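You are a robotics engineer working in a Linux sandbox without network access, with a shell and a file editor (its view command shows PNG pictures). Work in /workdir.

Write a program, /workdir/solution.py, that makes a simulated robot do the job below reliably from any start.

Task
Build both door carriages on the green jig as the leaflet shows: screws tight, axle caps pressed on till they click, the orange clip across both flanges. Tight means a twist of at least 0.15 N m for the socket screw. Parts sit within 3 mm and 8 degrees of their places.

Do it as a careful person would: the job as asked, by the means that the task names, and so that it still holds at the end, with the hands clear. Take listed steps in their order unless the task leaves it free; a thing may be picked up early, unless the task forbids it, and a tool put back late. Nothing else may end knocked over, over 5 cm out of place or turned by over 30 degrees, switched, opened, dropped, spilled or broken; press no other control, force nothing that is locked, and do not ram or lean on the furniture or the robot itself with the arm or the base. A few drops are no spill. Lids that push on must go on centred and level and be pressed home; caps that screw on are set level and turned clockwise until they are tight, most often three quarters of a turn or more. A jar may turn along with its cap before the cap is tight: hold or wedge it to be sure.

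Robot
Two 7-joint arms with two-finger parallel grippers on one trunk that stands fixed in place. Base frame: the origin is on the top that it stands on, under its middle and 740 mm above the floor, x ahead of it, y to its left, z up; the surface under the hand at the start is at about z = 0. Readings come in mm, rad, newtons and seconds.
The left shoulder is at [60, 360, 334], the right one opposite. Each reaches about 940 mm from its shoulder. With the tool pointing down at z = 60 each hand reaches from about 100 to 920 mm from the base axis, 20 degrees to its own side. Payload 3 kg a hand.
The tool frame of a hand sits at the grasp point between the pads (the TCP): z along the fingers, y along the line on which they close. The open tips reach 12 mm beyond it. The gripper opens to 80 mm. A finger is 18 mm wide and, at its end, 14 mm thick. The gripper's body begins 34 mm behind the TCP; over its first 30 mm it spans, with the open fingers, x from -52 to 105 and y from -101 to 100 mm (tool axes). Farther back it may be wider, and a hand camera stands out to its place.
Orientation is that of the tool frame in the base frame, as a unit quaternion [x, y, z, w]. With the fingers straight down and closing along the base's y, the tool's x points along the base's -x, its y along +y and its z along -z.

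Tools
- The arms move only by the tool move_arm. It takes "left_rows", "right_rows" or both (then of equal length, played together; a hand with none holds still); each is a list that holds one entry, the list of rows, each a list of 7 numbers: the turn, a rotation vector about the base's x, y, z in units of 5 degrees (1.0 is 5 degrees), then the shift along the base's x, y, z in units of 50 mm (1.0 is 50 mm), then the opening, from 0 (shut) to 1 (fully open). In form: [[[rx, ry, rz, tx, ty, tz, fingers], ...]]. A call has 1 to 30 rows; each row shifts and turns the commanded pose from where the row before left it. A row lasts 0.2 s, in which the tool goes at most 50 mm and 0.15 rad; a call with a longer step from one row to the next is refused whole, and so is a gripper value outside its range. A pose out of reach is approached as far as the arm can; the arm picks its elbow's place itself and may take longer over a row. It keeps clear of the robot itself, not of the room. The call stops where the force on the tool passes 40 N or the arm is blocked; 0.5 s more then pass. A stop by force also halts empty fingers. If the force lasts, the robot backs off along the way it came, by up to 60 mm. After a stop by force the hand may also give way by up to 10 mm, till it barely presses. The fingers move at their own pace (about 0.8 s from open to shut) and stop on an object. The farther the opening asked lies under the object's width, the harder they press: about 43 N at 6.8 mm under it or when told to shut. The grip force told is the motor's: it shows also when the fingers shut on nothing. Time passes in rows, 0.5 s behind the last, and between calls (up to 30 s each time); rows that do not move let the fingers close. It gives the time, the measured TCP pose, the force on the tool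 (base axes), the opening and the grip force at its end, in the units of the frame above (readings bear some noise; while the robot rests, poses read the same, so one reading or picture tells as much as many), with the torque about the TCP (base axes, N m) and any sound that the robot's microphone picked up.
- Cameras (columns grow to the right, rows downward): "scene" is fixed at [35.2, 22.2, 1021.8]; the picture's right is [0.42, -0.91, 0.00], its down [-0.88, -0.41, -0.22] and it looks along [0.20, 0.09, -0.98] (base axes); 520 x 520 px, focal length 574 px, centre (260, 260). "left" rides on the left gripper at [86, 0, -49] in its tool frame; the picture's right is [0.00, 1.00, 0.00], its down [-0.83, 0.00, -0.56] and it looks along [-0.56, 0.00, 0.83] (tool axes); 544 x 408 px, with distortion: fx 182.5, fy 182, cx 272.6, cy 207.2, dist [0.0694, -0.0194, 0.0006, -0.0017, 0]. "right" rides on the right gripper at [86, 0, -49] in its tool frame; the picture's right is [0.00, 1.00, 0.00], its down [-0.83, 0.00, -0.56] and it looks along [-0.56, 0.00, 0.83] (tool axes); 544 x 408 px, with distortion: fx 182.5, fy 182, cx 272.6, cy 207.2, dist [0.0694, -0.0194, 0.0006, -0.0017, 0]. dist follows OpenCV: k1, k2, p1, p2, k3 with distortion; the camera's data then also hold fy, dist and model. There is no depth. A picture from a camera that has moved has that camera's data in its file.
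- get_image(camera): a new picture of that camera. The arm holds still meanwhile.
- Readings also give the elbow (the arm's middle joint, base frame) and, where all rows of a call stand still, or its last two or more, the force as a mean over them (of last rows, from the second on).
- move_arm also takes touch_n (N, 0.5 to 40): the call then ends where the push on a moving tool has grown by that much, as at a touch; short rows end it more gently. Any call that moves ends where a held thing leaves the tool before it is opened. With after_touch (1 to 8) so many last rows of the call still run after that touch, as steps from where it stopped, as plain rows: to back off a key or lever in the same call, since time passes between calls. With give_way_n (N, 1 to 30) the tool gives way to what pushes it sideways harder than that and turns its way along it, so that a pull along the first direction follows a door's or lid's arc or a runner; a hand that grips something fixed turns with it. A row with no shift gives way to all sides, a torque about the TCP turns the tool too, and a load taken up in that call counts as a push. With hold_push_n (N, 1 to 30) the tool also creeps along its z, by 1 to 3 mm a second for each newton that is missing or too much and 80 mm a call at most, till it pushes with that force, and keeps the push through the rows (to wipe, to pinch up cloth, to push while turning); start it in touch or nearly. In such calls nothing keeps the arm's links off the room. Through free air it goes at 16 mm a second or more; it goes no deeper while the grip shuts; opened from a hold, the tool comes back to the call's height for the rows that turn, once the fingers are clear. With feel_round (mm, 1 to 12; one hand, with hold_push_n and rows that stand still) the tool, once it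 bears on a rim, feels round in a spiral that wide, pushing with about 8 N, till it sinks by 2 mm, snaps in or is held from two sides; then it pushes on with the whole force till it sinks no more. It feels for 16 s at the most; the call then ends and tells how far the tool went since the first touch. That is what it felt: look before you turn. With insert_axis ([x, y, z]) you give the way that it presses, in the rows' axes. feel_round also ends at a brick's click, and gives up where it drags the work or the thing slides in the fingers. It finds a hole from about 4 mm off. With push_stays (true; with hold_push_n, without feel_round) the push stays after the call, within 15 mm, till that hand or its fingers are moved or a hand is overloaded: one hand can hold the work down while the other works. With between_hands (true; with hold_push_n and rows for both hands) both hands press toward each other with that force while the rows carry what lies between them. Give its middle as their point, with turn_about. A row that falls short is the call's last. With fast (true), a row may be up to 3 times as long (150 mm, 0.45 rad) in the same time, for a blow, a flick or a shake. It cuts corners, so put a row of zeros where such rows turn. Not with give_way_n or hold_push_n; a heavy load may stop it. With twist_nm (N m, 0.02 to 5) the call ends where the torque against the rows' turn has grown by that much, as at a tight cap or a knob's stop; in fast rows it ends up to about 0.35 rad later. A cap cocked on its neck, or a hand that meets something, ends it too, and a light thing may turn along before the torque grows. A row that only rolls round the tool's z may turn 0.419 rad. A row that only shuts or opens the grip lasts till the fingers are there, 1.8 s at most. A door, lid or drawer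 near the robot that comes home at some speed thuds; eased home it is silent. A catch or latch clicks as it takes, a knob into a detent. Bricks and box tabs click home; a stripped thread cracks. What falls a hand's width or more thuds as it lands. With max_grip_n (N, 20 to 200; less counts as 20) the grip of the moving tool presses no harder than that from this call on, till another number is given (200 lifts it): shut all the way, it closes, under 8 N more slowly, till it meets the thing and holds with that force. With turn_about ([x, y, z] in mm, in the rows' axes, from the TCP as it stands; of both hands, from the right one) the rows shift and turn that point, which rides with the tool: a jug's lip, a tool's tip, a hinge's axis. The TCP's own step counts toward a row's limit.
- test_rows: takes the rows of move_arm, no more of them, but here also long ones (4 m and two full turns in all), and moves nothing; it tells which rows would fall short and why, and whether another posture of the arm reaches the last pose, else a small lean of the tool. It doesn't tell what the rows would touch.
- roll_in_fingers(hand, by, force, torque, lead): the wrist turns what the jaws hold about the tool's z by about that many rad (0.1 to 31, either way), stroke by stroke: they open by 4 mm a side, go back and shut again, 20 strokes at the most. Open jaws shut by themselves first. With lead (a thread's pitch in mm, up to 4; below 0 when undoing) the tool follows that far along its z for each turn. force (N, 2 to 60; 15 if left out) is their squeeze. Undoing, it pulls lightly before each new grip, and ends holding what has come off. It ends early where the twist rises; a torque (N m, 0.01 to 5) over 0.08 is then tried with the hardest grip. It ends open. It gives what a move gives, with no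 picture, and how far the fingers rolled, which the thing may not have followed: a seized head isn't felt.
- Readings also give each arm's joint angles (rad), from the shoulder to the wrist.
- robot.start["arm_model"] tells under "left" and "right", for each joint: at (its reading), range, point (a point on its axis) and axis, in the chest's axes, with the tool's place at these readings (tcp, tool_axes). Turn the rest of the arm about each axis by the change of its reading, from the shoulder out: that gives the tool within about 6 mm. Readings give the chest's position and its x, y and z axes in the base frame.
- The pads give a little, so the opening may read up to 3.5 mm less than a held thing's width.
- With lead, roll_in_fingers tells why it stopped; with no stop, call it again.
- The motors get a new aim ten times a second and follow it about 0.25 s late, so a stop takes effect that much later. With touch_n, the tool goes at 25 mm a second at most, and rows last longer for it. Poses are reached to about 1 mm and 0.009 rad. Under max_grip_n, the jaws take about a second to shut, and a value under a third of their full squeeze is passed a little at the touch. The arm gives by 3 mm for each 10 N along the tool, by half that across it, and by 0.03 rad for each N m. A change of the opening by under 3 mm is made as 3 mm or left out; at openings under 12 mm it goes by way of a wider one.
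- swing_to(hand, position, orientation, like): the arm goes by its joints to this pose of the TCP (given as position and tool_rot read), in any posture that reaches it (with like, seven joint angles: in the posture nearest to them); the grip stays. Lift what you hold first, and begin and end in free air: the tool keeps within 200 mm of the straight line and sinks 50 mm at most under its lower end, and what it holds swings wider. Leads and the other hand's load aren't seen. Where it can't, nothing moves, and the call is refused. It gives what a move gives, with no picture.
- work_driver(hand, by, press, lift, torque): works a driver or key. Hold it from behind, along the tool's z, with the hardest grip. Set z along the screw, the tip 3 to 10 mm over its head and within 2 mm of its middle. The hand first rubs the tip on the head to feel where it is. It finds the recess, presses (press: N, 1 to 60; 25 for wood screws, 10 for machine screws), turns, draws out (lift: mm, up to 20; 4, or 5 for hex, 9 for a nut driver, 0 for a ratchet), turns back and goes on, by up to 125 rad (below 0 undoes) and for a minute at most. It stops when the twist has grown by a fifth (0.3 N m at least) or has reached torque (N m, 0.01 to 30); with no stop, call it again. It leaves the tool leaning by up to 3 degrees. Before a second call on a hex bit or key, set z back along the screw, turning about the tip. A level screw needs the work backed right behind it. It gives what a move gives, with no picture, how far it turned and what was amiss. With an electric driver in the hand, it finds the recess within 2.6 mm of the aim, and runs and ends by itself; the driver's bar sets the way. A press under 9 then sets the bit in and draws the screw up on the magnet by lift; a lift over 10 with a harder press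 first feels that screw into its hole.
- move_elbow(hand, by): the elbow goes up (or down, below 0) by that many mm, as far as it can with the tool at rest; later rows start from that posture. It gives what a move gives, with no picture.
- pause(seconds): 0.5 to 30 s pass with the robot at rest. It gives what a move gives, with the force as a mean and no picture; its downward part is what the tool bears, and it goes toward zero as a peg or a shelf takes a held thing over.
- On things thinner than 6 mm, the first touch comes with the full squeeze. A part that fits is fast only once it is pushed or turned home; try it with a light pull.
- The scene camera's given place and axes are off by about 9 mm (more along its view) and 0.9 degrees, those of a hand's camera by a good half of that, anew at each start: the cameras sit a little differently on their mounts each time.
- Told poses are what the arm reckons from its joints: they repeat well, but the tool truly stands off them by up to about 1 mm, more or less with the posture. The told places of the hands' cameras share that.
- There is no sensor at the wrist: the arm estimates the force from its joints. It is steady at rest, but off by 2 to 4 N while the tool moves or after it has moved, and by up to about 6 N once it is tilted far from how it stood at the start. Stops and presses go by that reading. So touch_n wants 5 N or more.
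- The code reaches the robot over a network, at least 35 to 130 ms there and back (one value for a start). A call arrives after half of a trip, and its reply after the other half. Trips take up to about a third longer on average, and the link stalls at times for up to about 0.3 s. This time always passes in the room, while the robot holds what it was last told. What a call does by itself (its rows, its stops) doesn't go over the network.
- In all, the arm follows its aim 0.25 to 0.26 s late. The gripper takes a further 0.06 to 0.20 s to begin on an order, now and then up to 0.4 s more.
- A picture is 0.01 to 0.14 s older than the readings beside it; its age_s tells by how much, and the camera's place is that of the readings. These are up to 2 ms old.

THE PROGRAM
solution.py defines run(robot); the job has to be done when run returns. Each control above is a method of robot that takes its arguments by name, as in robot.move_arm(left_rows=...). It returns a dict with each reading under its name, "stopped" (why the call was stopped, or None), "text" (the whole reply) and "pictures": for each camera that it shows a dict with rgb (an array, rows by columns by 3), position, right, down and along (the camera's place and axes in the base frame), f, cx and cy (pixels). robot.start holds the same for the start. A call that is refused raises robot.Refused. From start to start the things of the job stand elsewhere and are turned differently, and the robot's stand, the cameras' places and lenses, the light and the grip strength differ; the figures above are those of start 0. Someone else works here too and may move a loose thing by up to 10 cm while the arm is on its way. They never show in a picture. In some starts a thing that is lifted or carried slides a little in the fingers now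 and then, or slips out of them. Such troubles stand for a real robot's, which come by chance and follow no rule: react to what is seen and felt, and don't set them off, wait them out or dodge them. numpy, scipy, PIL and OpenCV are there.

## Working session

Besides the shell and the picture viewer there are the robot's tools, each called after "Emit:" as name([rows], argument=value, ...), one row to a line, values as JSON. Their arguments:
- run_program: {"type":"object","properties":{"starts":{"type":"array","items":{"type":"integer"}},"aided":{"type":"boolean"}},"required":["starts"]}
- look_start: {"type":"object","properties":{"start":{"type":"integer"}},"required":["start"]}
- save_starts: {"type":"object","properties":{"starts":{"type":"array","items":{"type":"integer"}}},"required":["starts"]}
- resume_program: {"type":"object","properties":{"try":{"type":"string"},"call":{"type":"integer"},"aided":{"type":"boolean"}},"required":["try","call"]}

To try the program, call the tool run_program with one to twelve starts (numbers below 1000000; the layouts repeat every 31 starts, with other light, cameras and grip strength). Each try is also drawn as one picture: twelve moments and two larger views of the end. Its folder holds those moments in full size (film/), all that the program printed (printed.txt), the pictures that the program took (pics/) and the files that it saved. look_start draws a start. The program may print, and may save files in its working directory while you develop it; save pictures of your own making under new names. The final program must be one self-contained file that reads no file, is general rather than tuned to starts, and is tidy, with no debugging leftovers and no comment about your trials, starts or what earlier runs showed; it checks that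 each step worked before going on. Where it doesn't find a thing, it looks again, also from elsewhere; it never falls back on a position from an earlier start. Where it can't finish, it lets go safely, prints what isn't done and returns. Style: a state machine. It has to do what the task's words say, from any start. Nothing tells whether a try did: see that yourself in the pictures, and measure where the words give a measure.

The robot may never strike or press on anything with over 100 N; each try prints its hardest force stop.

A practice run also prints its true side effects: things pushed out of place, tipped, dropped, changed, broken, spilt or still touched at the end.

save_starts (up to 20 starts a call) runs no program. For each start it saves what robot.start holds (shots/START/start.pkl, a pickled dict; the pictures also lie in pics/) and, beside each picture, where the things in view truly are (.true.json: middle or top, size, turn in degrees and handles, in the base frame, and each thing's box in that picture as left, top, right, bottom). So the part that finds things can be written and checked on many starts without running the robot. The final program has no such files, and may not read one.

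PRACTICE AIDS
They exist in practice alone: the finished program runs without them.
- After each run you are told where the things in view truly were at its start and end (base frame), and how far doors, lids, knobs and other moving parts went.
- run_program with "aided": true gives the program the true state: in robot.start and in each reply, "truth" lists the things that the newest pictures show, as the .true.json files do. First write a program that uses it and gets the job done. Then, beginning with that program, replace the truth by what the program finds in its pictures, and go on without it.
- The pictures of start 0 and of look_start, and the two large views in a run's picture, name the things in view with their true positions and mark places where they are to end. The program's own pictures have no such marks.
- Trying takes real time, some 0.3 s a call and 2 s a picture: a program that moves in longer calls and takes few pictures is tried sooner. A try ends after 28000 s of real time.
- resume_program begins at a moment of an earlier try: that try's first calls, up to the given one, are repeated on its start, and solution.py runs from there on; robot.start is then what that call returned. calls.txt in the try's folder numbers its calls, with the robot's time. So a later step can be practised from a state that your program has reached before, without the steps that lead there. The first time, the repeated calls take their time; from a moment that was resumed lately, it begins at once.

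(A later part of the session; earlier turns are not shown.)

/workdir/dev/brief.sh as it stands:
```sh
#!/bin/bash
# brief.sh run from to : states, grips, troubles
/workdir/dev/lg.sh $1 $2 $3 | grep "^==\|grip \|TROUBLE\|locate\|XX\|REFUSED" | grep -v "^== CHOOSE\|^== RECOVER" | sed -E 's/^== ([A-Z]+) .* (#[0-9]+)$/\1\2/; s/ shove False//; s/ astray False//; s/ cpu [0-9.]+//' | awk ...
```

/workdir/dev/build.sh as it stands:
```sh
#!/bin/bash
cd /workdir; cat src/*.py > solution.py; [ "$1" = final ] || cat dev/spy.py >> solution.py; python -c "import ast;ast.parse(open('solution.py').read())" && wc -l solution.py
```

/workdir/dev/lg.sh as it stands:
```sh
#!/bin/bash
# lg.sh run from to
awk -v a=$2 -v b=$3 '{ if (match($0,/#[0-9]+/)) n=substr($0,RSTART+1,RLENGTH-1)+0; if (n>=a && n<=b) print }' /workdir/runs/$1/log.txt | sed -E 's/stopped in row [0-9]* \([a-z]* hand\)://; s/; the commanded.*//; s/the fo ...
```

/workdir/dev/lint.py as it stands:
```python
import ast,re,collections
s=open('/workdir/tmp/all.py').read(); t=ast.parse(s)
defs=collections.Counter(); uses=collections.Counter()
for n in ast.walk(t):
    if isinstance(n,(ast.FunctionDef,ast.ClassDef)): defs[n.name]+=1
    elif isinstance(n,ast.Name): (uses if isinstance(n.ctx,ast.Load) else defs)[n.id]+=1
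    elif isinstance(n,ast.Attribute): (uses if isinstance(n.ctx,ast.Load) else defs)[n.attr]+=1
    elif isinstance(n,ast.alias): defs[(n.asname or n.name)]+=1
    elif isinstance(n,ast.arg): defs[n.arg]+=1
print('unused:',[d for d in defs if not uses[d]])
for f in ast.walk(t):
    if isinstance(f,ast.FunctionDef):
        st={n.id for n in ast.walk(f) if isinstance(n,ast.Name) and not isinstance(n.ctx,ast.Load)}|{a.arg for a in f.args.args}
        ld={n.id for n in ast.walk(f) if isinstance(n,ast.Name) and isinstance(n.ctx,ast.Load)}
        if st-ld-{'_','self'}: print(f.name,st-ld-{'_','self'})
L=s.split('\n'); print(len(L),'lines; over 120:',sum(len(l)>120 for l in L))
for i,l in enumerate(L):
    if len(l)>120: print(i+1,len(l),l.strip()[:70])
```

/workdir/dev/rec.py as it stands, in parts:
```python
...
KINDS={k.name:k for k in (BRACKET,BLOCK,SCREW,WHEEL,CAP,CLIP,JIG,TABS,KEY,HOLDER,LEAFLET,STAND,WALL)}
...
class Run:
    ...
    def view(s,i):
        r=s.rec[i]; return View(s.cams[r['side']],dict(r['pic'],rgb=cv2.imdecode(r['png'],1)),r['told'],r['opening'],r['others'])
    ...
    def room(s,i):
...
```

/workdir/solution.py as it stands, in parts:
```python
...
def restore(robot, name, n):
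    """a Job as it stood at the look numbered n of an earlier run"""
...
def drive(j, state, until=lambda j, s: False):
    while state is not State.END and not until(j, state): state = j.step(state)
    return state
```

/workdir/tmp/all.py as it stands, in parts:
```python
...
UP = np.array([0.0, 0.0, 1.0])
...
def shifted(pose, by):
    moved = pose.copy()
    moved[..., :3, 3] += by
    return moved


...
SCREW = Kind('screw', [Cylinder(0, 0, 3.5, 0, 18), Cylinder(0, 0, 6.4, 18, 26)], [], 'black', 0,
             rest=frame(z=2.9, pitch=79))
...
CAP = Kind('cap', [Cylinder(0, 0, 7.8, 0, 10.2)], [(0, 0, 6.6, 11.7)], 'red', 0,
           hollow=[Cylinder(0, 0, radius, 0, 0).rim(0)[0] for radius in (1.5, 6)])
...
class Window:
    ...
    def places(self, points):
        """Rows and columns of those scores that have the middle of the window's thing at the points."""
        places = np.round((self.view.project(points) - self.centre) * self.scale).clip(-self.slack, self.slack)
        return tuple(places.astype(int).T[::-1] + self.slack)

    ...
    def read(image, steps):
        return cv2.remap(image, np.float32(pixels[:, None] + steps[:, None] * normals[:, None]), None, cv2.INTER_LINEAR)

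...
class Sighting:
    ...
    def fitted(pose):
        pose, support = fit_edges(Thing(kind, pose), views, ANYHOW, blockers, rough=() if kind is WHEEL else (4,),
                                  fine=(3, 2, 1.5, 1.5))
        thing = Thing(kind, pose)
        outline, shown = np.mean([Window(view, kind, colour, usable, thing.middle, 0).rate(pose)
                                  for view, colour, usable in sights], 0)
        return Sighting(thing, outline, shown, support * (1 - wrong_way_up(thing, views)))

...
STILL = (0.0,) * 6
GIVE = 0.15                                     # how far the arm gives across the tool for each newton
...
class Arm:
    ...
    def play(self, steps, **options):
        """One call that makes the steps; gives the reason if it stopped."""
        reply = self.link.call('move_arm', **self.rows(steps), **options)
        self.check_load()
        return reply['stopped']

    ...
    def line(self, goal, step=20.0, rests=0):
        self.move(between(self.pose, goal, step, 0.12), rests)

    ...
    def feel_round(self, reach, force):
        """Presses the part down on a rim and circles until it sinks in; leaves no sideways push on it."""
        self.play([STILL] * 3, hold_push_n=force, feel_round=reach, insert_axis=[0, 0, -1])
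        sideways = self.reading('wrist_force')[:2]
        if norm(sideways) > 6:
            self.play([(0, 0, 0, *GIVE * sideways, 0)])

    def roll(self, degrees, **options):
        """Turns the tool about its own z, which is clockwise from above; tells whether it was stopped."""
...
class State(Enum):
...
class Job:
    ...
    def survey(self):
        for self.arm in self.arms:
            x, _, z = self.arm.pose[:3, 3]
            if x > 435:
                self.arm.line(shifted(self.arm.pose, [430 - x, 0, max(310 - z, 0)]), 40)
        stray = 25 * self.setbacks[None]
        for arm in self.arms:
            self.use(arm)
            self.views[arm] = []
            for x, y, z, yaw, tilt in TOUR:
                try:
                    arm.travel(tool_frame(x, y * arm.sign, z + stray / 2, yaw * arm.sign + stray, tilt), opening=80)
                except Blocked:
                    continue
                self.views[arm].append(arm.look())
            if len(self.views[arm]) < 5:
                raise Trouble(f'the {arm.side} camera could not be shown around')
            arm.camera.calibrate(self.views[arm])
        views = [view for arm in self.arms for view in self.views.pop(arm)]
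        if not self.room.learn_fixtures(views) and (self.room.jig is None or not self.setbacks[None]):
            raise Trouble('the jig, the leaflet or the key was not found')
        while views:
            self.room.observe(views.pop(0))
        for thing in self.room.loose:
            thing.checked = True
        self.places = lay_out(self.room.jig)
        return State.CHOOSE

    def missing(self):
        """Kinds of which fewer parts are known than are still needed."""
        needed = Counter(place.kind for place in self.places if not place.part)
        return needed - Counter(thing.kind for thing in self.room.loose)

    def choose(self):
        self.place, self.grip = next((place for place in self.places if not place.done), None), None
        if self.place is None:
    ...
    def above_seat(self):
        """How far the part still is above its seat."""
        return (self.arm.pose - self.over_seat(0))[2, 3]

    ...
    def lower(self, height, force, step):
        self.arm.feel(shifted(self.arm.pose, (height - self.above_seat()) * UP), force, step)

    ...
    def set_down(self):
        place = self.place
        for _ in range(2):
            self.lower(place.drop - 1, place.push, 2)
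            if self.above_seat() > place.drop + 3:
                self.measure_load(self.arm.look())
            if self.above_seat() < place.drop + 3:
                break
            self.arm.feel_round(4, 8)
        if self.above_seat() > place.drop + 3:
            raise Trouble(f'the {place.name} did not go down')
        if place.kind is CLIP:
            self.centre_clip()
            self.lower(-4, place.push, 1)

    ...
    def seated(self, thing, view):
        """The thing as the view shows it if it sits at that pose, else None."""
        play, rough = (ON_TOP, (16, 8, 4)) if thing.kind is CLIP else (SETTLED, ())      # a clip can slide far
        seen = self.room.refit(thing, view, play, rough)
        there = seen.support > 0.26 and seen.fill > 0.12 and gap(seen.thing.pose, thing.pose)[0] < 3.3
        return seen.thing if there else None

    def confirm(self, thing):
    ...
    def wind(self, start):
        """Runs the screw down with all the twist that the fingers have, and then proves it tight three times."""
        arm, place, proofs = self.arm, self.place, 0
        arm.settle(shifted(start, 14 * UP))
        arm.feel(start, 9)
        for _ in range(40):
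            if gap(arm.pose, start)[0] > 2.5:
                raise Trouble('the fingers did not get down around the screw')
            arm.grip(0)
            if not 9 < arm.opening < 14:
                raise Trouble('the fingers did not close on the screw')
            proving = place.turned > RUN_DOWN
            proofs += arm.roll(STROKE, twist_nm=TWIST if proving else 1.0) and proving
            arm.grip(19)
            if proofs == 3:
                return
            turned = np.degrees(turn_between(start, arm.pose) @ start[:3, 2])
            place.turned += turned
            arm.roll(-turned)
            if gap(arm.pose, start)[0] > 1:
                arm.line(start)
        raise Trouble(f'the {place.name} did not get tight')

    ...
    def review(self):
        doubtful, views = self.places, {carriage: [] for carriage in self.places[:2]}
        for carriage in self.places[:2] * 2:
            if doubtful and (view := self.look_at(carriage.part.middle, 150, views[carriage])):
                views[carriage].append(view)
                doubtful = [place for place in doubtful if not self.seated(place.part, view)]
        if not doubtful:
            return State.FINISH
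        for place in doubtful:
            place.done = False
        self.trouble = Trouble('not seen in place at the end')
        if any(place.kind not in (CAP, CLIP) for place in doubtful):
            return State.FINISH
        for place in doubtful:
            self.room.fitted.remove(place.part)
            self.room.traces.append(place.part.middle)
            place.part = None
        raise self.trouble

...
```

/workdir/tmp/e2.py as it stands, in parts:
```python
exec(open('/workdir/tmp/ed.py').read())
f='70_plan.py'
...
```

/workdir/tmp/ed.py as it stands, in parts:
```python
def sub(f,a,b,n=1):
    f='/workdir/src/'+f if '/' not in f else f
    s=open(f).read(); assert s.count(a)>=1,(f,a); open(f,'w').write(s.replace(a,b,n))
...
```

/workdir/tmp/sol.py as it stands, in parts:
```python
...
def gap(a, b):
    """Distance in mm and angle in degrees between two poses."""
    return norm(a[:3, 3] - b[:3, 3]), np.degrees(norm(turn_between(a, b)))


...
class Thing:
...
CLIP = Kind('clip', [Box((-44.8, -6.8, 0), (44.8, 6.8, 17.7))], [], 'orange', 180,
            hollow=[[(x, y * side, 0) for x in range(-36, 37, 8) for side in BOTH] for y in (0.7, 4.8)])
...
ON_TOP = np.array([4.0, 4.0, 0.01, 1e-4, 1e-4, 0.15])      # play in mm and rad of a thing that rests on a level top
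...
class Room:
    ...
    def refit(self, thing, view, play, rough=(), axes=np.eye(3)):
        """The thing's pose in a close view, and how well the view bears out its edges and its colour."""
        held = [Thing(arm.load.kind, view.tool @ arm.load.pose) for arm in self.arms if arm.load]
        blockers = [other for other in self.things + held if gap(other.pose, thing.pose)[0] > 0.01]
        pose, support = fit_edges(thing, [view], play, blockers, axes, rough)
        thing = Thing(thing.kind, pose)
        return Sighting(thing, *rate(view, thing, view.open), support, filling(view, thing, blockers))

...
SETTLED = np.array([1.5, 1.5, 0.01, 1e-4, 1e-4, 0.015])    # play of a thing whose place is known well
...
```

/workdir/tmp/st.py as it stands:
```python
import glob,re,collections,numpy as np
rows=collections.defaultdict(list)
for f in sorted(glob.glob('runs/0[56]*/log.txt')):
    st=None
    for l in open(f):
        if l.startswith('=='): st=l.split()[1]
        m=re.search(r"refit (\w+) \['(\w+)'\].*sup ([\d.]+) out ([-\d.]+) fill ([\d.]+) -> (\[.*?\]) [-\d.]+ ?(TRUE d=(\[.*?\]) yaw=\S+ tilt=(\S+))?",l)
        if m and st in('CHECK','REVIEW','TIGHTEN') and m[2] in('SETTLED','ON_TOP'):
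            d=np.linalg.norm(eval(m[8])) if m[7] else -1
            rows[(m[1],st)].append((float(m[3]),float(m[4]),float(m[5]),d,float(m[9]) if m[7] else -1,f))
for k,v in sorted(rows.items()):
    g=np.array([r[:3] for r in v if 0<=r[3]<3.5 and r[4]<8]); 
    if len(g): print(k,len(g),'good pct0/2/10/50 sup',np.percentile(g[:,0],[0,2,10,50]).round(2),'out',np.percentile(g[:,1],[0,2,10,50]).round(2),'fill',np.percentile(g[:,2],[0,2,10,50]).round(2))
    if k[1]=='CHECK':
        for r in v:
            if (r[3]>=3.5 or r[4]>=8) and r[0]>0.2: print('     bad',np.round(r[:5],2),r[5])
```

```bash
cd /workdir; cat >> tmp/st.py <<'E'
print()
for k in (('screw','REVIEW'),('screw','CHECK')):
    acc=np.array([r[:3] for r in rows[k] if r[0]>0.26 and r[2]>0.12 and r[3]<3.5]); print(k,len(acc),np.sort(acc[:,1])[:12])
E
python tmp/st.py | tail -2
cat > tmp/e.py <<'E'
exec(open('/workdir/tmp/ed.py').read())
sub('60_arm','''        """Presses the part down on a rim and circles until it sinks in; leaves no sideways push on it."""
        self.play([STILL] * 3, hold_push_n=force, feel_round=reach, insert_axis=[0, 0, -1])
''','''        """Presses the part down on a rim and circles; tells whether it sank in, and leaves no sideways push on it."""
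        sank = self.play([STILL] * 3, hold_push_n=force, feel_round=reach, insert_axis=[0, 0, -1])
''')
sub('60_arm','''            self.play([(0, 0, 0, *GIVE * sideways, 0)])
''','''            self.play([(0, 0, 0, *GIVE * sideways, 0)])
        return 'sank' in (sank or '')
''')
sub('90_job','''        place = self.place
        for _ in range(2):
            self.lower(place.drop - 1''','''        place, tipped = self.place, False
        for _ in range(2):
            self.lower(place.drop - 1''')
sub('90_job','''            self.arm.feel_round(4, 8)
        if self.above_seat() > place.drop + 3:
            raise''','''            tipped = not self.arm.feel_round(4, 8) and place.kind is SCREW      # it gives way without going in
            if tipped:
                break
        if tipped or self.above_seat() > place.drop + 3:
            self.arm.line(shifted(self.arm.pose, place.entry * UP))
            raise''')
sub('90_job','''        return seen.thing if there else None
''','''        return seen.thing if there and (thing.kind is not SCREW or seen.outline > 0.24) else None
''')
sub('90_job','''            if not 9 < arm.opening < 14:
                raise''','''            if not 9 < arm.opening < 14:
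                if not place.turned:
                    self.disown(place)
                raise''')
sub('90_job','''        return State.CHOOSE

    def tighten(self):''','''        return State.CHOOSE

    def disown(self, place):
        """Takes it that a part has left its place and has to be looked for around there."""
        self.room.fitted.remove(place.part)
        self.room.traces.append(place.part.middle)
        place.part = None

    def tighten(self):''')
sub('90_job','''            self.room.fitted.remove(place.part)
            self.room.traces.append(place.part.middle)
            place.part = None
        raise self.trouble''','''            self.disown(place)
        raise self.trouble''')
E
cat tmp/ed.py; python tmp/e.py; cat src/*.py > tmp/all.py; python dev/lint.py; diff -r tmp/src_v9 src | wc -l
```

```text
('screw', 'REVIEW') 72 [0.17 0.18 0.19 0.2  0.21 0.22 0.22 0.23 0.23 0.23 0.23 0.25]
('screw', 'CHECK') 74 [0.37 0.37 0.37 0.37 0.37 0.38 0.39 0.39 0.39 0.39 0.39 0.39]
def sub(f,a,b,n=1):
    f='/workdir/src/'+f if '/' not in f else f
    s=open(f).read(); assert s.count(a)>=1,(f,a); open(f,'w').write(s.replace(a,b,n))
def cut(f,a,b,new):
    """replace from a up to (not including) b; b None = end"""
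    f='/workdir/src/'+f if '/' not in f else f
    s=open(f).read(); i=s.index(a); j=len(s) if b is None else s.index(b,i+1); open(f,'w').write(s[:i]+new+s[j:])
unused: ['run', '__init__', 'survey', 'choose', 'inspect', 'approach', 'pick', 'press', 'check', 'tighten', 'review', 'finish', '_']
edges {'eye'}
2501 lines; over 120: 0
0Traceback (most recent call last):
  File "/workdir/tmp/e.py", line 2, in <module>
    sub('60_arm','''        """Presses the part down on a rim and circles until it sinks in; leaves no sideways push on it."""
    ~~~^^^^^^^^^^^^^^^^^^^^^^^^^^^^^^^^^^^^^^^^^^^^^^^^^^^^^^^^^^^^^^^^^^^^^^^^^^^^^^^^^^^^^^^^^^^^^^^^^^^^^^^^^^^^^^^^^^^^^^^
            self.play([STILL] * 3, hold_push_n=force, feel_round=reach, insert_axis=[0, 0, -1])
            ^^^^^^^^^^^^^^^^^^^^^^^^^^^^^^^^^^^^^^^^^^^^^^^^^^^^^^^^^^^^^^^^^^^^^^^^^^^^^^^^^^^
    ''','''        """Presses the part down on a rim and circles; tells whether it sank in, and leaves no sideways push on it."""
    ^^^^^^^^^^^^^^^^^^^^^^^^^^^^^^^^^^^^^^^^^^^^^^^^^^^^^^^^^^^^^^^^^^^^^^^^^^^^^^^^^^^^^^^^^^^^^^^^^^^^^^^^^^^^^^^^^^^^^^^^^^^^^
            sank = self.play([STILL] * 3, hold_push_n=force, feel_round=reach, insert_axis=[0, 0, -1])
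            ^^^^^^^^^^^^^^^^^^^^^^^^^^^^^^^^^^^^^^^^^^^^^^^^^^^^^^^^^^^^^^^^^^^^^^^^^^^^^^^^^^^^^^^^^^
    ''')
    ^^^^
  File "<string>", line 3, in sub
FileNotFoundError: [Errno 2] No such file or directory: '/workdir/src/60_arm'
```

```bash
cd /workdir; sed -i "s/sub('60_arm'/sub('60_arm.py'/; s/sub('90_job'/sub('90_job.py'/" tmp/e.py
python - <<'E'
s=open('/workdir/tmp/e.py').read()
s=s.replace("""        return seen.thing if there and (thing.kind is not SCREW or seen.outline > 0.24) else None
""","""        if thing.kind is SCREW and thing not in self.room.fitted:       # one that lies across its hole is black, too
            there &= seen.outline > 0.24
        return seen.thing if there else None
""")
open('/workdir/tmp/e.py','w').write(s)
E
python tmp/e.py; cat src/*.py > tmp/all.py; python dev/lint.py; diff -r tmp/src_v9 src | wc -l; grep -n "class Thing" -B2 -A45 src/20_shapes.py
cat > tmp/x11.py <<'E'

def _run(robot):
    j = restore(robot, '061_start320', 231); t = time.time()
    p = j.places[4]; j.room.fitted.remove(p.part); p.part = None; j.place = p; j.room.loose = [x for x in j.room.loose]
    drive(j, State.CHECK, lambda j, s: time.time() - t > 1200 or j.places[5].done and j.places[4].done)
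E
dev/build.sh; cat tmp/x11.py >> solution.py
```

```text
unused: ['run', '__init__', 'survey', 'choose', 'inspect', 'approach', 'pick', 'press', 'check', 'tighten', 'review', 'finish', '_']
edges {'eye'}
2513 lines; over 120: 0
42
97-
98-@dataclass(eq=False)
99:class Thing:
100-    kind: Kind
101-    pose: np.ndarray
102-    doubt: float = 0.0                          # how far off the pose may be, in mm
103-    checked: bool = True                        # whether it is known how it lies
104-    astray: np.ndarray = None                   # its pose over the top under it, unless it lies in its usual way
105-
106-    @property
107-    def lie(self):
108-        return self.kind.rest if self.astray is None else self.astray
109-
110-    @property
111-    def ground(self):
112-        """The frame of the top under it."""
113-        return self.pose @ inverse(self.lie)
114-
115-    @property
116-    def middle(self):
117-        return carry(self.pose, self.kind.middle)
118-
119-    @property
120-    def skin(self):
121-        return carry(self.pose, self.kind.skin)
122-
123-    def distance(self, points):
124-        return self.kind.distance(carry(inverse(self.pose), points))
125-
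126-    def hides(self, points, eye):
127-        """Which of the points it hides from the eye."""
128-        local = carry(inverse(self.pose), np.vstack([points, eye]))
129-        return np.any([solid.hides(local[:-1], local[-1]) for solid in self.kind.solids], 0)
2605 solution.py
```

Emit:
resume_program(try="061_start320", call=230, aided=true)

```text
start 320: the program ran to its end; ended at 790 s after 328 calls; force stops 0; side effects: none; picture: runs/062_start320/film.png
truly, at the start (base frame, mm): roller bracket middle [245.0, 306.0, 13.0], turned 8.0 degrees; anti-jump block middle [195.0, -225.0, 11.0], turned 29.0 degrees; door wheel middle [169.0, 60.0, 6.0], turned -58.0 degrees; door wheel middle [345.0, 350.0, 6.0], turned 150.0 degrees; roller bracket middle [255.0, 464.0, 13.0], turned 75.0 degrees; anti-jump block middle [236.0, 61.0, 11.0], turned 25.0 degrees; door wheel middle [493.0, 410.0, 6.0], turned 157.0 degrees; door wheel middle [411.0, 306.0, 6.0], turned 119.0 degrees; pair clip middle [437.0, -109.0, 9.0], turned 134.0 degrees; socket screw middle [466.0, -219.0, 5.0], turned -158.0 degrees; axle cap middle [503.0, -138.0, 6.0], turned 81.0 degrees; axle cap middle [262.0, -337.0, 6.0], turned -117.0 degrees; socket screw middle [301.0, -364.0, 5.0], turned -118.0 degrees; axle cap middle [231.0, -81.0, 6.0], turned -170.0 degrees; axle cap middle [343.0, -453.0, 6.0], turned 134.0 degrees; leaflet middle [596.0, 105.0, 133.0], turned -90.0 degrees
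truly, at the end (base frame, mm): roller bracket middle [316.0, -95.0, 31.0], turned -91.0 degrees; anti-jump block middle [324.0, -96.0, 33.0], turned -91.0 degrees; door wheel middle [169.0, 60.0, 6.0], turned -58.0 degrees; door wheel middle [345.0, 350.0, 6.0], turned 150.0 degrees; roller bracket middle [316.0, 55.0, 31.0], turned -91.0 degrees; anti-jump block middle [323.0, 55.0, 33.0], turned -91.0 degrees; door wheel middle [493.0, 410.0, 6.0], turned 157.0 degrees; door wheel middle [411.0, 306.0, 6.0], turned 119.0 degrees; pair clip middle [437.0, -109.0, 9.0], turned 134.0 degrees; socket screw middle [310.0, 55.0, 31.0], turned -178.0 degrees; axle cap middle [503.0, -138.0, 6.0], turned 81.0 degrees; axle cap middle [262.0, -337.0, 6.0], turned -117.0 degrees; socket screw middle [310.0, -95.0, 31.0], turned 4.0 degrees; axle cap middle [231.0, -81.0, 6.0], turned -170.0 degrees; screw holder middle [446.0, -362.0, 16.0], turned -61.0 degrees; leaflet middle [596.0, 105.0, 133.0], turned -90.0 degrees
clock 789 real 853 cpu 15 calls 559 stage 2 search 1 inspect 3 shove 0 approach 5
#234 CHECK screw: the screw in the left bracket does not sit in its place
#249 PICK screw: the fingers met something on their way to the screw
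```

```bash
cd /workdir; dev/brief.sh 062_start320 230 420; dev/lg.sh 062_start320 231 275 | cut -c1-170
```

```text
CHECK#231 
 !! TROUBLE the screw in the left bracket does not sit in its place
SEARCH#235 INSPECT#237 
 locate screw [316.1,58.1,38.4] tilt 62 out 0.56 sup 0.44 shown 1.00 TRUE d=[0.9,0.9,2.6] yaw=69.0 tilt=76
 grip screw [316.1,58.1,38.4] left direct=False yaw -158 tilt -0 astray True at [7.6,3,23] w 13 op 28.0 cost 8.5
APPROACH#243 PICK#247 
 !! TROUBLE the fingers met something on their way to the screw
INSPECT#250 
 locate screw [316.9,58.3,40.6] tilt 72 out 0.51 sup 0.60 shown 1.00 TRUE d=[0.1,-0.3,0.4] yaw=68.0 tilt=76
 grip screw [316.9,58.3,40.6] left direct=False yaw 20 tilt 11 astray True at [8.9,3.3,19.6] w 13 op 28.0 cost 10.4
APPROACH#256 PICK#260 STAGE#265 INSPECT#271 
 locate screw [389.6,199.1,5] tilt 79 out 0.71 sup 0.65 shown 1.00 TRUE d=[1.4,-0.1,0] yaw=86.0 tilt=79
 grip screw [389.6,199.1,5.4] left direct=True yaw 31 tilt 41 at [24.2,0,16.7] w 13 op 28.0 cost 5.1
APPROACH#277 PICK#282 CARRY#289 FIT#294 CHECK#299 TIGHTEN#300 
 grip screw [300.9,-364.6,5.4] right direct=False yaw 8 tilt 22 at [23.1,0,16.3] w 13 op 28.0 cost 6.5
APPROACH#406 PICK#413 STAGE#420 
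== CHECK screw in the left bracket #231
 #232 look l [0]
 refit screw ['SETTLED'] moved [-0.6,-0.5,0] turn [0,0,0] sup 0.33 out 0.12 fill 0.32 -> [308.8,54.5,35] -89.1 TRUE d=[8.2,4.5,6] yaw=69.0 tilt=76
 #233 364.1 l n=22  at [339,3.7,76.7] F[1.7,0.3,1.7] op 80.0  
 #234 look l [1]
 refit screw ['SETTLED'] moved [-0.8,-0.6,0] turn [0,0,0] sup 0.07 out 0.17 fill 0.09 -> [308.7,54.5,35] -89.1 TRUE d=[8.3,4.5,6] yaw=69.0 tilt=76
 !! TROUBLE the screw in the left bracket does not sit in its place
== RECOVER screw in the left bracket #234
 #235 365.8 l n=5  at [346.3,-7.8,125.3] F[0.7,1,0.1] op 80.0  
== CHOOSE screw in the left bracket #235
== SEARCH screw in the left bracket #235
 #236 367.0 l n=3  at [343.6,-4.5,173.3] F[1.7,0.5,0.3] op 80.0  
 #237 look l [2]
== CHOOSE screw in the left bracket #237
== INSPECT screw in the left bracket #237
 #238 368.7 l n=4  at [354,13.2,73.9] F[0.6,0.2,0.5] op 80.0  
 #239 look l [3]
 #240 373.1 l n=18  at [321.4,62.6,101.6] F[0.6,-1.1,0.1] op 80.0  
 #241 look l [4]
 #242 376.7 l n=14  at [326.6,61.3,100.5] F[2.1,0.4,1.2] op 80.0  
 #243 look l [5]
 locate screw [316.1,58.1,38.4] tilt 62 out 0.56 sup 0.44 shown 1.00 TRUE d=[0.9,0.9,2.6] yaw=69.0 tilt=76
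 refit screw ['SETTLED'] moved [0.5,-1.1,0] turn [0,0,0] sup 0.19 out 0.16 fill 0.18 -> [309.9,54,35] -89.1 TRUE d=[7.1,5,6] yaw=69.0 tilt=76
 refit screw ['SETTLED'] moved [0.5,-1.6,0] turn [0,0,0] sup 0.20 out 0.28 fill 0.14 -> [310,53.4,35] -89.1 TRUE d=[7,5.6,6] yaw=69.0 tilt=76
 refit screw ['SETTLED'] moved [1,-0.6,0] turn [0,0,0] sup 0.23 out 0.12 fill 0.21 -> [310.5,54.4,35] -89.1 TRUE d=[6.5,4.6,6] yaw=69.0 tilt=76
== CHOOSE screw in the left bracket #243
 grip screw [316.1,58.1,38.4] left direct=False yaw -158 tilt -0 shove False astray True at [7.6,3,23] w 13 op 28.0 cost 8.5 cpu 3.1
== APPROACH screw in the left bracket #243
 #244 test every row is in reach
 #245 385.1 l n=15  at [324.4,61.7,107.1] F[1.4,-1.1,1.2] op 28.3  
 #246 test every row is in reach
 #247 look l [6]
 refit screw ['ON_TOP'] moved [0.5,0.1,0] turn [0,0,-0.2] sup 0.67 out 0.59 fill 0.52 -> [316.6,58.2,38.4] 21.4 TRUE d=[0.4,0.8,2.6] yaw=69.0 tilt=76
== PICK screw in the left bracket #247
 #248 386.5 l n=3  at [325.1,61.3,75.8] F[2,-0.3,0.8] op 28.3  
 #249 388.5 l n=6 {'touch_n': 9} at [325.2,61.2,56.2] F[2.3,-0.4,1] op 28.3  [" TOUCH
 !! TROUBLE the fingers met something on their way to the screw
== RECOVER screw in the left bracket #249
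 #250 390.1 l n=5  at [324.6,62,105.9] F[2,-0.4,-0.3] op 28.3  
== CHOOSE screw in the left bracket #250
== INSPECT screw in the left bracket #250
 #251 392.4 l n=8  at [296.5,21.7,104.8] F[2.3,0.6,-0.2] op 79.5  
 #252 look l [7]
 #253 396.3 l n=15  at [320.2,56.6,116.7] F[1.6,1.7,1.8] op 79.5  
 #254 look l [8]
 #255 399.9 l n=14  at [328.3,79,112.6] F[0.8,0.1,-0.3] op 79.5  
 #256 look l [9]
 locate screw [316.9,58.3,40.6] tilt 72 out 0.51 sup 0.60 shown 1.00 TRUE d=[0.1,-0.3,0.4] yaw=68.0 tilt=76
 refit screw ['SETTLED'] moved [1.4,-0.4,0] turn [0,0,0] sup 0.38 out 0.16 fill 0.21 -> [310.9,54.6,35] -89.1 TRUE d=[6.1,3.4,6] yaw=68.0 tilt=76
 refit screw ['SETTLED'] moved [-0.7,0.4,0] turn [0,0,0] sup 0.21 out 0.12 fill 0.33 -> [308.8,55.5,35] -89.1 TRUE d=[8.2,2.5,6] yaw=68.0 tilt=76
 refit screw ['SETTLED'] moved [0.4,0.7,0] turn [0,0,0] sup 0.24 out 0.14 fill 0.18 -> [309.8,55.7,35] -89.1 TRUE d=[7.2,2.3,6] yaw=68.0 tilt=76
== CHOOSE screw in the left bracket #256
 grip screw [316.9,58.3,40.6] left direct=False yaw 20 tilt 11 shove False astray True at [8.9,3.3,19.6] w 13 op 28.0 cost 10.4 cpu 0.4
== APPROACH screw in the left bracket #256
 #257 test every row is in reach
 #258 403.7 l n=7  at [330.8,63.2,107.6] F[1.9,1.1,1] op 27.7  
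 #259 test every row is in reach
 #260 look l [10]
 refit screw ['ON_TOP'] moved [0,0.1,0] turn [0,0,-0.2] sup 0.57 out 0.40 fill 0.38 -> [317,58.4,40.6] 19.9 TRUE d=[0,-0.4,0.4] yaw=68.0 tilt=76
== PICK screw in the left bracket #260
 #261 405.1 l n=3  at [328.5,62.9,76] F[2.8,-0.3,1.9] op 27.7  
 #262 406.9 l n=6 {'touch_n': 9} at [326.8,61.4,53.4] F[1.5,-1,1.7] op 27.7  
 #263 407.9 l n=1  at [326.8,61.4,53.3] F[1.4,-0.8,1.6] op 12.1  
 #264 look l [11]
 refit screw ['GRIPPED'] moved [0.1,-0.2,0] turn [0,0,0.1] sup 0.25 out 0.68 fill 0.87 -> [317.2,57.7,40.6] 20.0 TRUE d=[0.8,0.3,0.4] yaw=67.0 tilt=76
 #265 409.2 l n=3  at [328,62.2,74.5] F[1.4,1,0.2] op 12.1  
== STAGE screw in the left bracket #265
 #266 look l [12]
 refit screw ['STEADY'] moved [-0.1,0,-0.1] turn [0,0,0] sup 0.34 out 0.77 fill 0.97 -> [318.4,58.9,62] 19.6 TRUE d=[0.6,0.1,1] yaw=67.0 tilt=76
 refit screw ['SLID'] moved [0,0,-0.3] turn [0,0,0] sup 0.34 out 0.77 fill 0.96 -> [318.5,58.9,61.8] 19.6 TRUE d=[0.5,0.1,1.2] yaw=67.0 tilt=76
 #267 412.9 l n=13  at [403.5,207.4,42.9] F[0,1.1,0.7] op 12.1  
 #268 413.6 l n=1  at [402.1,207,28.6] F[0,0,0.5] op 12.1  
 #269 415.4 l n=6 {'touch_n': 6} at [400.3,205.2,17.8] F[0.6,0.8,1.6] op 12.1  
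 #270 416.4 l n=1  at [400.3,205.2,17.7] F[0.6,0.8,1.7] op 25.1  
 #271 417.8 l n=4  at [405,208.8,57.2] F[2,0.8,0.8] op 25.1  
== CHOOSE screw in the left bracket #271
== INSPECT screw in the left bracket #271
 #272 419.0 l n=3  at [427.3,220.8,71.4] F[0.6,0.3,0.9] op 80.0  
 #273 look l [13]
 #274 425.2 l n=27  at [370.1,187.8,79.2] F[3.2,0,0.4] op 80.0  
 #275 look l [14]
```

```bash
cd /workdir; dev/build.sh; cat > tmp/fa.py <<'E'
import sys; sys.path.insert(0,'/workdir/dev')
from rec import *
from multiprocessing import Pool
import collections
def one(name):
    R=Run(name); out=[]
    for i,r in enumerate(R.rec[:-1]):
        if r['state']!='CHECK' or R.rec[i-1]['state']=='CHECK': continue
        nxt=dict(R.rec[i+1]['fitted'])
        if r['place'] not in nxt: continue
        P=nxt[r['place']]; n=r['place']; kind=KINDS[n.split()[0] if ' on ' in n or ' in ' in n else n.split()[-1]]
        room,arms=R.room(i); v=R.view(i)
        for lab,Q in (('true',P),('z-4',shifted(P,-4*UP)),('z-8',shifted(P,-8*UP)),('z-14',shifted(P,-14*UP)),('x6',shifted(P,[6,0,0])),('y6',shifted(P,[0,6,0]))):
            th=Thing(kind,Q); play,rough=(ON_TOP,(16,8,4)) if kind is CLIP else (SETTLED,())
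            s=room.refit(th,v,play,rough); out.append((kind.name,lab,s.support,s.outline,s.fill,gap(s.thing.pose,Q)[0]))
    return out
if __name__=='__main__':
    names=[p.split('/')[-2] for p in sorted(glob.glob('/workdir/runs/06[01]*/rec.pkl'))]
    res=sum(Pool(8).map(one,names),[]); pickle.dump(res,open('/workdir/tmp/fa.pkl','wb'))
    d=collections.defaultdict(list)
    for k,l,*v in res: d[k,l].append(v)
    for k,v in sorted(d.items()):
        v=np.array(v); acc=(v[:,0]>0.26)&(v[:,2]>0.12)&(v[:,3]<3.3)
        f=lambda c:'%.2f %.2f %.2f'%tuple(np.percentile(v[:,c],[0,50,100]))
        print('%-8s %-5s n=%d acc %.2f | sup %s | out %s | fill %s'%(*k,len(v),acc.mean(),f(0),f(1),f(2)))
E
nproc; time python tmp/fa.py
```

```text
2605 solution.py
2
block    true  n=48 acc 1.00 | sup 0.58 0.74 0.80 | out 0.78 0.89 0.93 | fill 0.99 1.00 1.00
block    x6    n=48 acc 0.83 | sup 0.21 0.41 0.50 | out 0.59 0.69 0.75 | fill 0.90 1.00 1.00
block    y6    n=48 acc 0.00 | sup 0.14 0.19 0.23 | out 0.27 0.33 0.39 | fill 0.69 0.72 0.79
block    z-14  n=48 acc 0.04 | sup 0.13 0.19 0.27 | out 0.35 0.54 0.64 | fill 0.98 1.00 1.00
block    z-4   n=48 acc 0.81 | sup 0.21 0.32 0.60 | out 0.63 0.81 0.94 | fill 0.99 1.00 1.00
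block    z-8   n=48 acc 0.79 | sup 0.18 0.31 0.45 | out 0.53 0.65 0.74 | fill 1.00 1.00 1.00
bracket  true  n=48 acc 1.00 | sup 0.51 0.65 0.74 | out 0.73 0.80 0.88 | fill 0.94 0.97 0.98
bracket  x6    n=48 acc 0.02 | sup 0.12 0.18 0.26 | out 0.61 0.70 0.76 | fill 0.94 0.98 1.00
bracket  y6    n=48 acc 0.10 | sup 0.17 0.21 0.36 | out 0.64 0.73 0.81 | fill 0.91 0.98 1.00
bracket  z-14  n=48 acc 1.00 | sup 0.38 0.47 0.61 | out 0.44 0.59 0.71 | fill 0.98 1.00 1.00
bracket  z-4   n=48 acc 1.00 | sup 0.31 0.39 0.52 | out 0.71 0.84 0.94 | fill 0.95 0.97 0.98
bracket  z-8   n=48 acc 1.00 | sup 0.33 0.44 0.57 | out 0.56 0.75 0.85 | fill 0.95 0.99 1.00
cap      true  n=92 acc 1.00 | sup 0.42 0.69 0.77 | out 0.72 0.84 0.89 | fill 0.83 1.00 1.00
cap      x6    n=92 acc 0.00 | sup 0.08 0.15 0.25 | out 0.10 0.19 0.31 | fill 0.34 0.47 0.55
cap      y6    n=92 acc 0.41 | sup 0.13 0.25 0.40 | out 0.20 0.41 0.65 | fill 0.37 0.71 0.97
cap      z-14  n=92 acc 0.00 | sup 0.00 0.00 0.00 | out 0.04 0.16 0.35 | fill 0.00 0.00 0.00
cap      z-4   n=92 acc 0.87 | sup 0.23 0.28 0.66 | out 0.44 0.53 0.90 | fill 0.97 1.00 1.00
cap      z-8   n=92 acc 0.99 | sup 0.23 0.41 0.49 | out 0.21 0.29 0.59 | fill 0.81 0.95 1.00
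clip     true  n=23 acc 1.00 | sup 0.64 0.83 0.94 | out 0.75 0.79 0.88 | fill 0.97 1.00 1.00
clip     x6    n=23 acc 0.00 | sup 0.65 0.83 0.94 | out 0.75 0.79 0.88 | fill 0.97 1.00 1.00
clip     y6    n=23 acc 0.00 | sup 0.64 0.83 0.94 | out 0.75 0.79 0.88 | fill 0.97 1.00 1.00
clip     z-14  n=23 acc 0.43 | sup 0.21 0.42 0.54 | out 0.63 0.75 0.86 | fill 0.98 1.00 1.00
clip     z-4   n=23 acc 0.96 | sup 0.37 0.55 0.72 | out 0.82 0.85 0.93 | fill 0.99 1.00 1.00
clip     z-8   n=23 acc 0.43 | sup 0.33 0.46 0.62 | out 0.79 0.85 0.94 | fill 1.00 1.00 1.00
screw    true  n=47 acc 1.00 | sup 0.35 0.58 0.71 | out 0.12 0.42 0.47 | fill 0.33 0.91 0.99
screw    x6    n=47 acc 0.96 | sup 0.17 0.42 0.55 | out 0.12 0.39 0.45 | fill 0.36 0.80 0.93
screw    y6    n=47 acc 0.15 | sup 0.11 0.20 0.36 | out 0.03 0.11 0.22 | fill 0.32 0.46 0.68
screw    z-14  n=47 acc 0.00 | sup 0.00 0.00 0.00 | out -0.08 -0.06 -0.02 | fill 0.00 0.00 0.00
screw    z-4   n=47 acc 0.98 | sup 0.20 0.45 0.56 | out 0.10 0.17 0.23 | fill 0.53 0.72 0.81
screw    z-8   n=47 acc 0.98 | sup 0.12 0.42 0.57 | out -0.05 -0.00 0.06 | fill 0.34 0.48 0.62
wheel    true  n=92 acc 1.00 | sup 0.52 0.59 0.69 | out 0.19 0.37 0.69 | fill 0.95 0.99 1.00
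wheel    x6    n=92 acc 0.00 | sup 0.12 0.16 0.22 | out 0.28 0.33 0.50 | fill 0.82 0.90 1.00
wheel    y6    n=92 acc 0.55 | sup 0.12 0.27 0.36 | out 0.16 0.29 0.52 | fill 0.89 0.99 1.00
wheel    z-14  n=92 acc 0.00 | sup 0.00 0.00 0.00 | out 0.08 0.16 0.23 | fill 0.00 0.00 0.00
wheel    z-4   n=92 acc 0.89 | sup 0.18 0.35 0.53 | out 0.00 0.15 0.41 | fill 0.92 1.00 1.00
wheel    z-8   n=92 acc 0.95 | sup 0.20 0.34 0.44 | out 0.12 0.21 0.25 | fill 0.93 1.00 1.00
real	0m13.864s
user	0m25.260s
sys	0m1.598s
```

```bash
cd /workdir; cat > tmp/fa2.py <<'E'
import sys; sys.path.insert(0,'/workdir/dev')
from rec import *
from multiprocessing import Pool
import collections
def one(name):
    R=Run(name); out=[]
    for i,r in enumerate(R.rec[:-1]):
        if r['state']=='REVIEW': todo=[(n,P) for n,P in r['fitted'] if 'screw' not in n and 'cap' not in n][::2]
        elif r['state']!='CHECK' or R.rec[i-1]['state']=='CHECK': continue
        else:
            nxt=dict(R.rec[i+1]['fitted'])
            if r['place'] not in nxt: continue
            todo=[(r['place'],nxt[r['place']])]
        room,arms=R.room(i); v=R.view(i)
        for n,P in todo:
            kind=KINDS[n.split()[0] if ' on ' in n or ' in ' in n else n.split()[-1]]
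            keep=room.fitted; room.fitted=[t for t in keep if gap(t.pose,P)[0]>0.01]
            play,rough=(ON_TOP,(16,8,4)) if kind is CLIP else (SETTLED,())
            s={z:room.refit(Thing(kind,shifted(P,z*UP)),v,play,rough) for z in (-9,-6,-4.5,-1.5,0,3,4.5,9)}
            room.fitted=keep
            if s[0].support>0.26 and s[0].fill>0.12: out.append((kind.name,r['state'],[s[z].support for z in s]))
    return out
if __name__=='__main__':
    names=[p.split('/')[-2] for p in sorted(glob.glob('/workdir/runs/0[56][0189]*/rec.pkl'))]
    res=sum(Pool(2).map(one,names),[])
    d=collections.defaultdict(list)
    for k,l,v in res: d[k,l].append(v)
    for k,v in sorted(d.items()):
        v=np.array(v); m=v[:,4]-v[:,6:].max(1); f=lambda a:'%.2f %.2f %.2f'%tuple(np.percentile(a,[0,5,50]))
        print('%-8s %-7s n=%d true margin %s rej %.2f | at+9 accepted %.2f  at+6 accepted %.2f'%(*k,len(v),f(m),(m<0).mean(),(v[:,0]>v[:,[2,4]].max(1)).mean(),(v[:,1]>v[:,[3,5]].max(1)).mean()))
E
time python tmp/fa2.py
```

```text
block    CHECK   n=72 true margin 0.13 0.18 0.29 rej 0.00 | at+9 accepted 0.00  at+6 accepted 0.00
block    REVIEW  n=17 true margin 0.05 0.07 0.13 rej 0.00 | at+9 accepted 0.00  at+6 accepted 0.00
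bracket  CHECK   n=72 true margin 0.15 0.24 0.30 rej 0.00 | at+9 accepted 0.00  at+6 accepted 0.00
bracket  REVIEW  n=17 true margin 0.26 0.29 0.34 rej 0.00 | at+9 accepted 0.00  at+6 accepted 0.06
cap      CHECK   n=141 true margin 0.08 0.11 0.36 rej 0.00 | at+9 accepted 0.00  at+6 accepted 0.00
clip     CHECK   n=36 true margin -0.00 0.06 0.21 rej 0.03 | at+9 accepted 0.00  at+6 accepted 0.00
clip     REVIEW  n=17 true margin 0.08 0.09 0.19 rej 0.00 | at+9 accepted 0.00  at+6 accepted 0.00
screw    CHECK   n=71 true margin 0.09 0.20 0.35 rej 0.00 | at+9 accepted 0.01  at+6 accepted 0.00
wheel    CHECK   n=140 true margin 0.02 0.10 0.26 rej 0.00 | at+9 accepted 0.00  at+6 accepted 0.00
wheel    REVIEW  n=33 true margin -0.16 -0.05 0.10 rej 0.27 | at+9 accepted 0.06  at+6 accepted 0.06
real	0m26.144s
user	0m47.769s
sys	0m1.524s
```

```bash
cd /workdir; cat > tmp/e.py <<'E'
exec(open('/workdir/tmp/ed.py').read())
sub('90_job.py','''        if thing.kind is SCREW and thing not in self.room.fitted:       # one that lies across its hole is black, too
            there &= seen.outline > 0.24
''','''        if there and thing.kind is not CAP and thing not in self.room.fitted:   # it may rest on what is to hold it
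            raised = [Thing(thing.kind, shifted(thing.pose, height * UP)) for height in (4.5, 9)]
            there = all(self.room.refit(other, view, play, rough).support < seen.support + 0.03 for other in raised)
            there &= thing.kind is not SCREW or seen.outline > 0.24
''')
E
python tmp/e.py; cat src/*.py > tmp/all.py; python dev/lint.py; dev/build.sh; cp -r src tmp/src_v10
```

```text
unused: ['run', '__init__', 'survey', 'choose', 'inspect', 'approach', 'pick', 'press', 'check', 'tighten', 'review', 'finish', '_']
edges {'eye'}
2515 lines; over 120: 0
2607 solution.py
```

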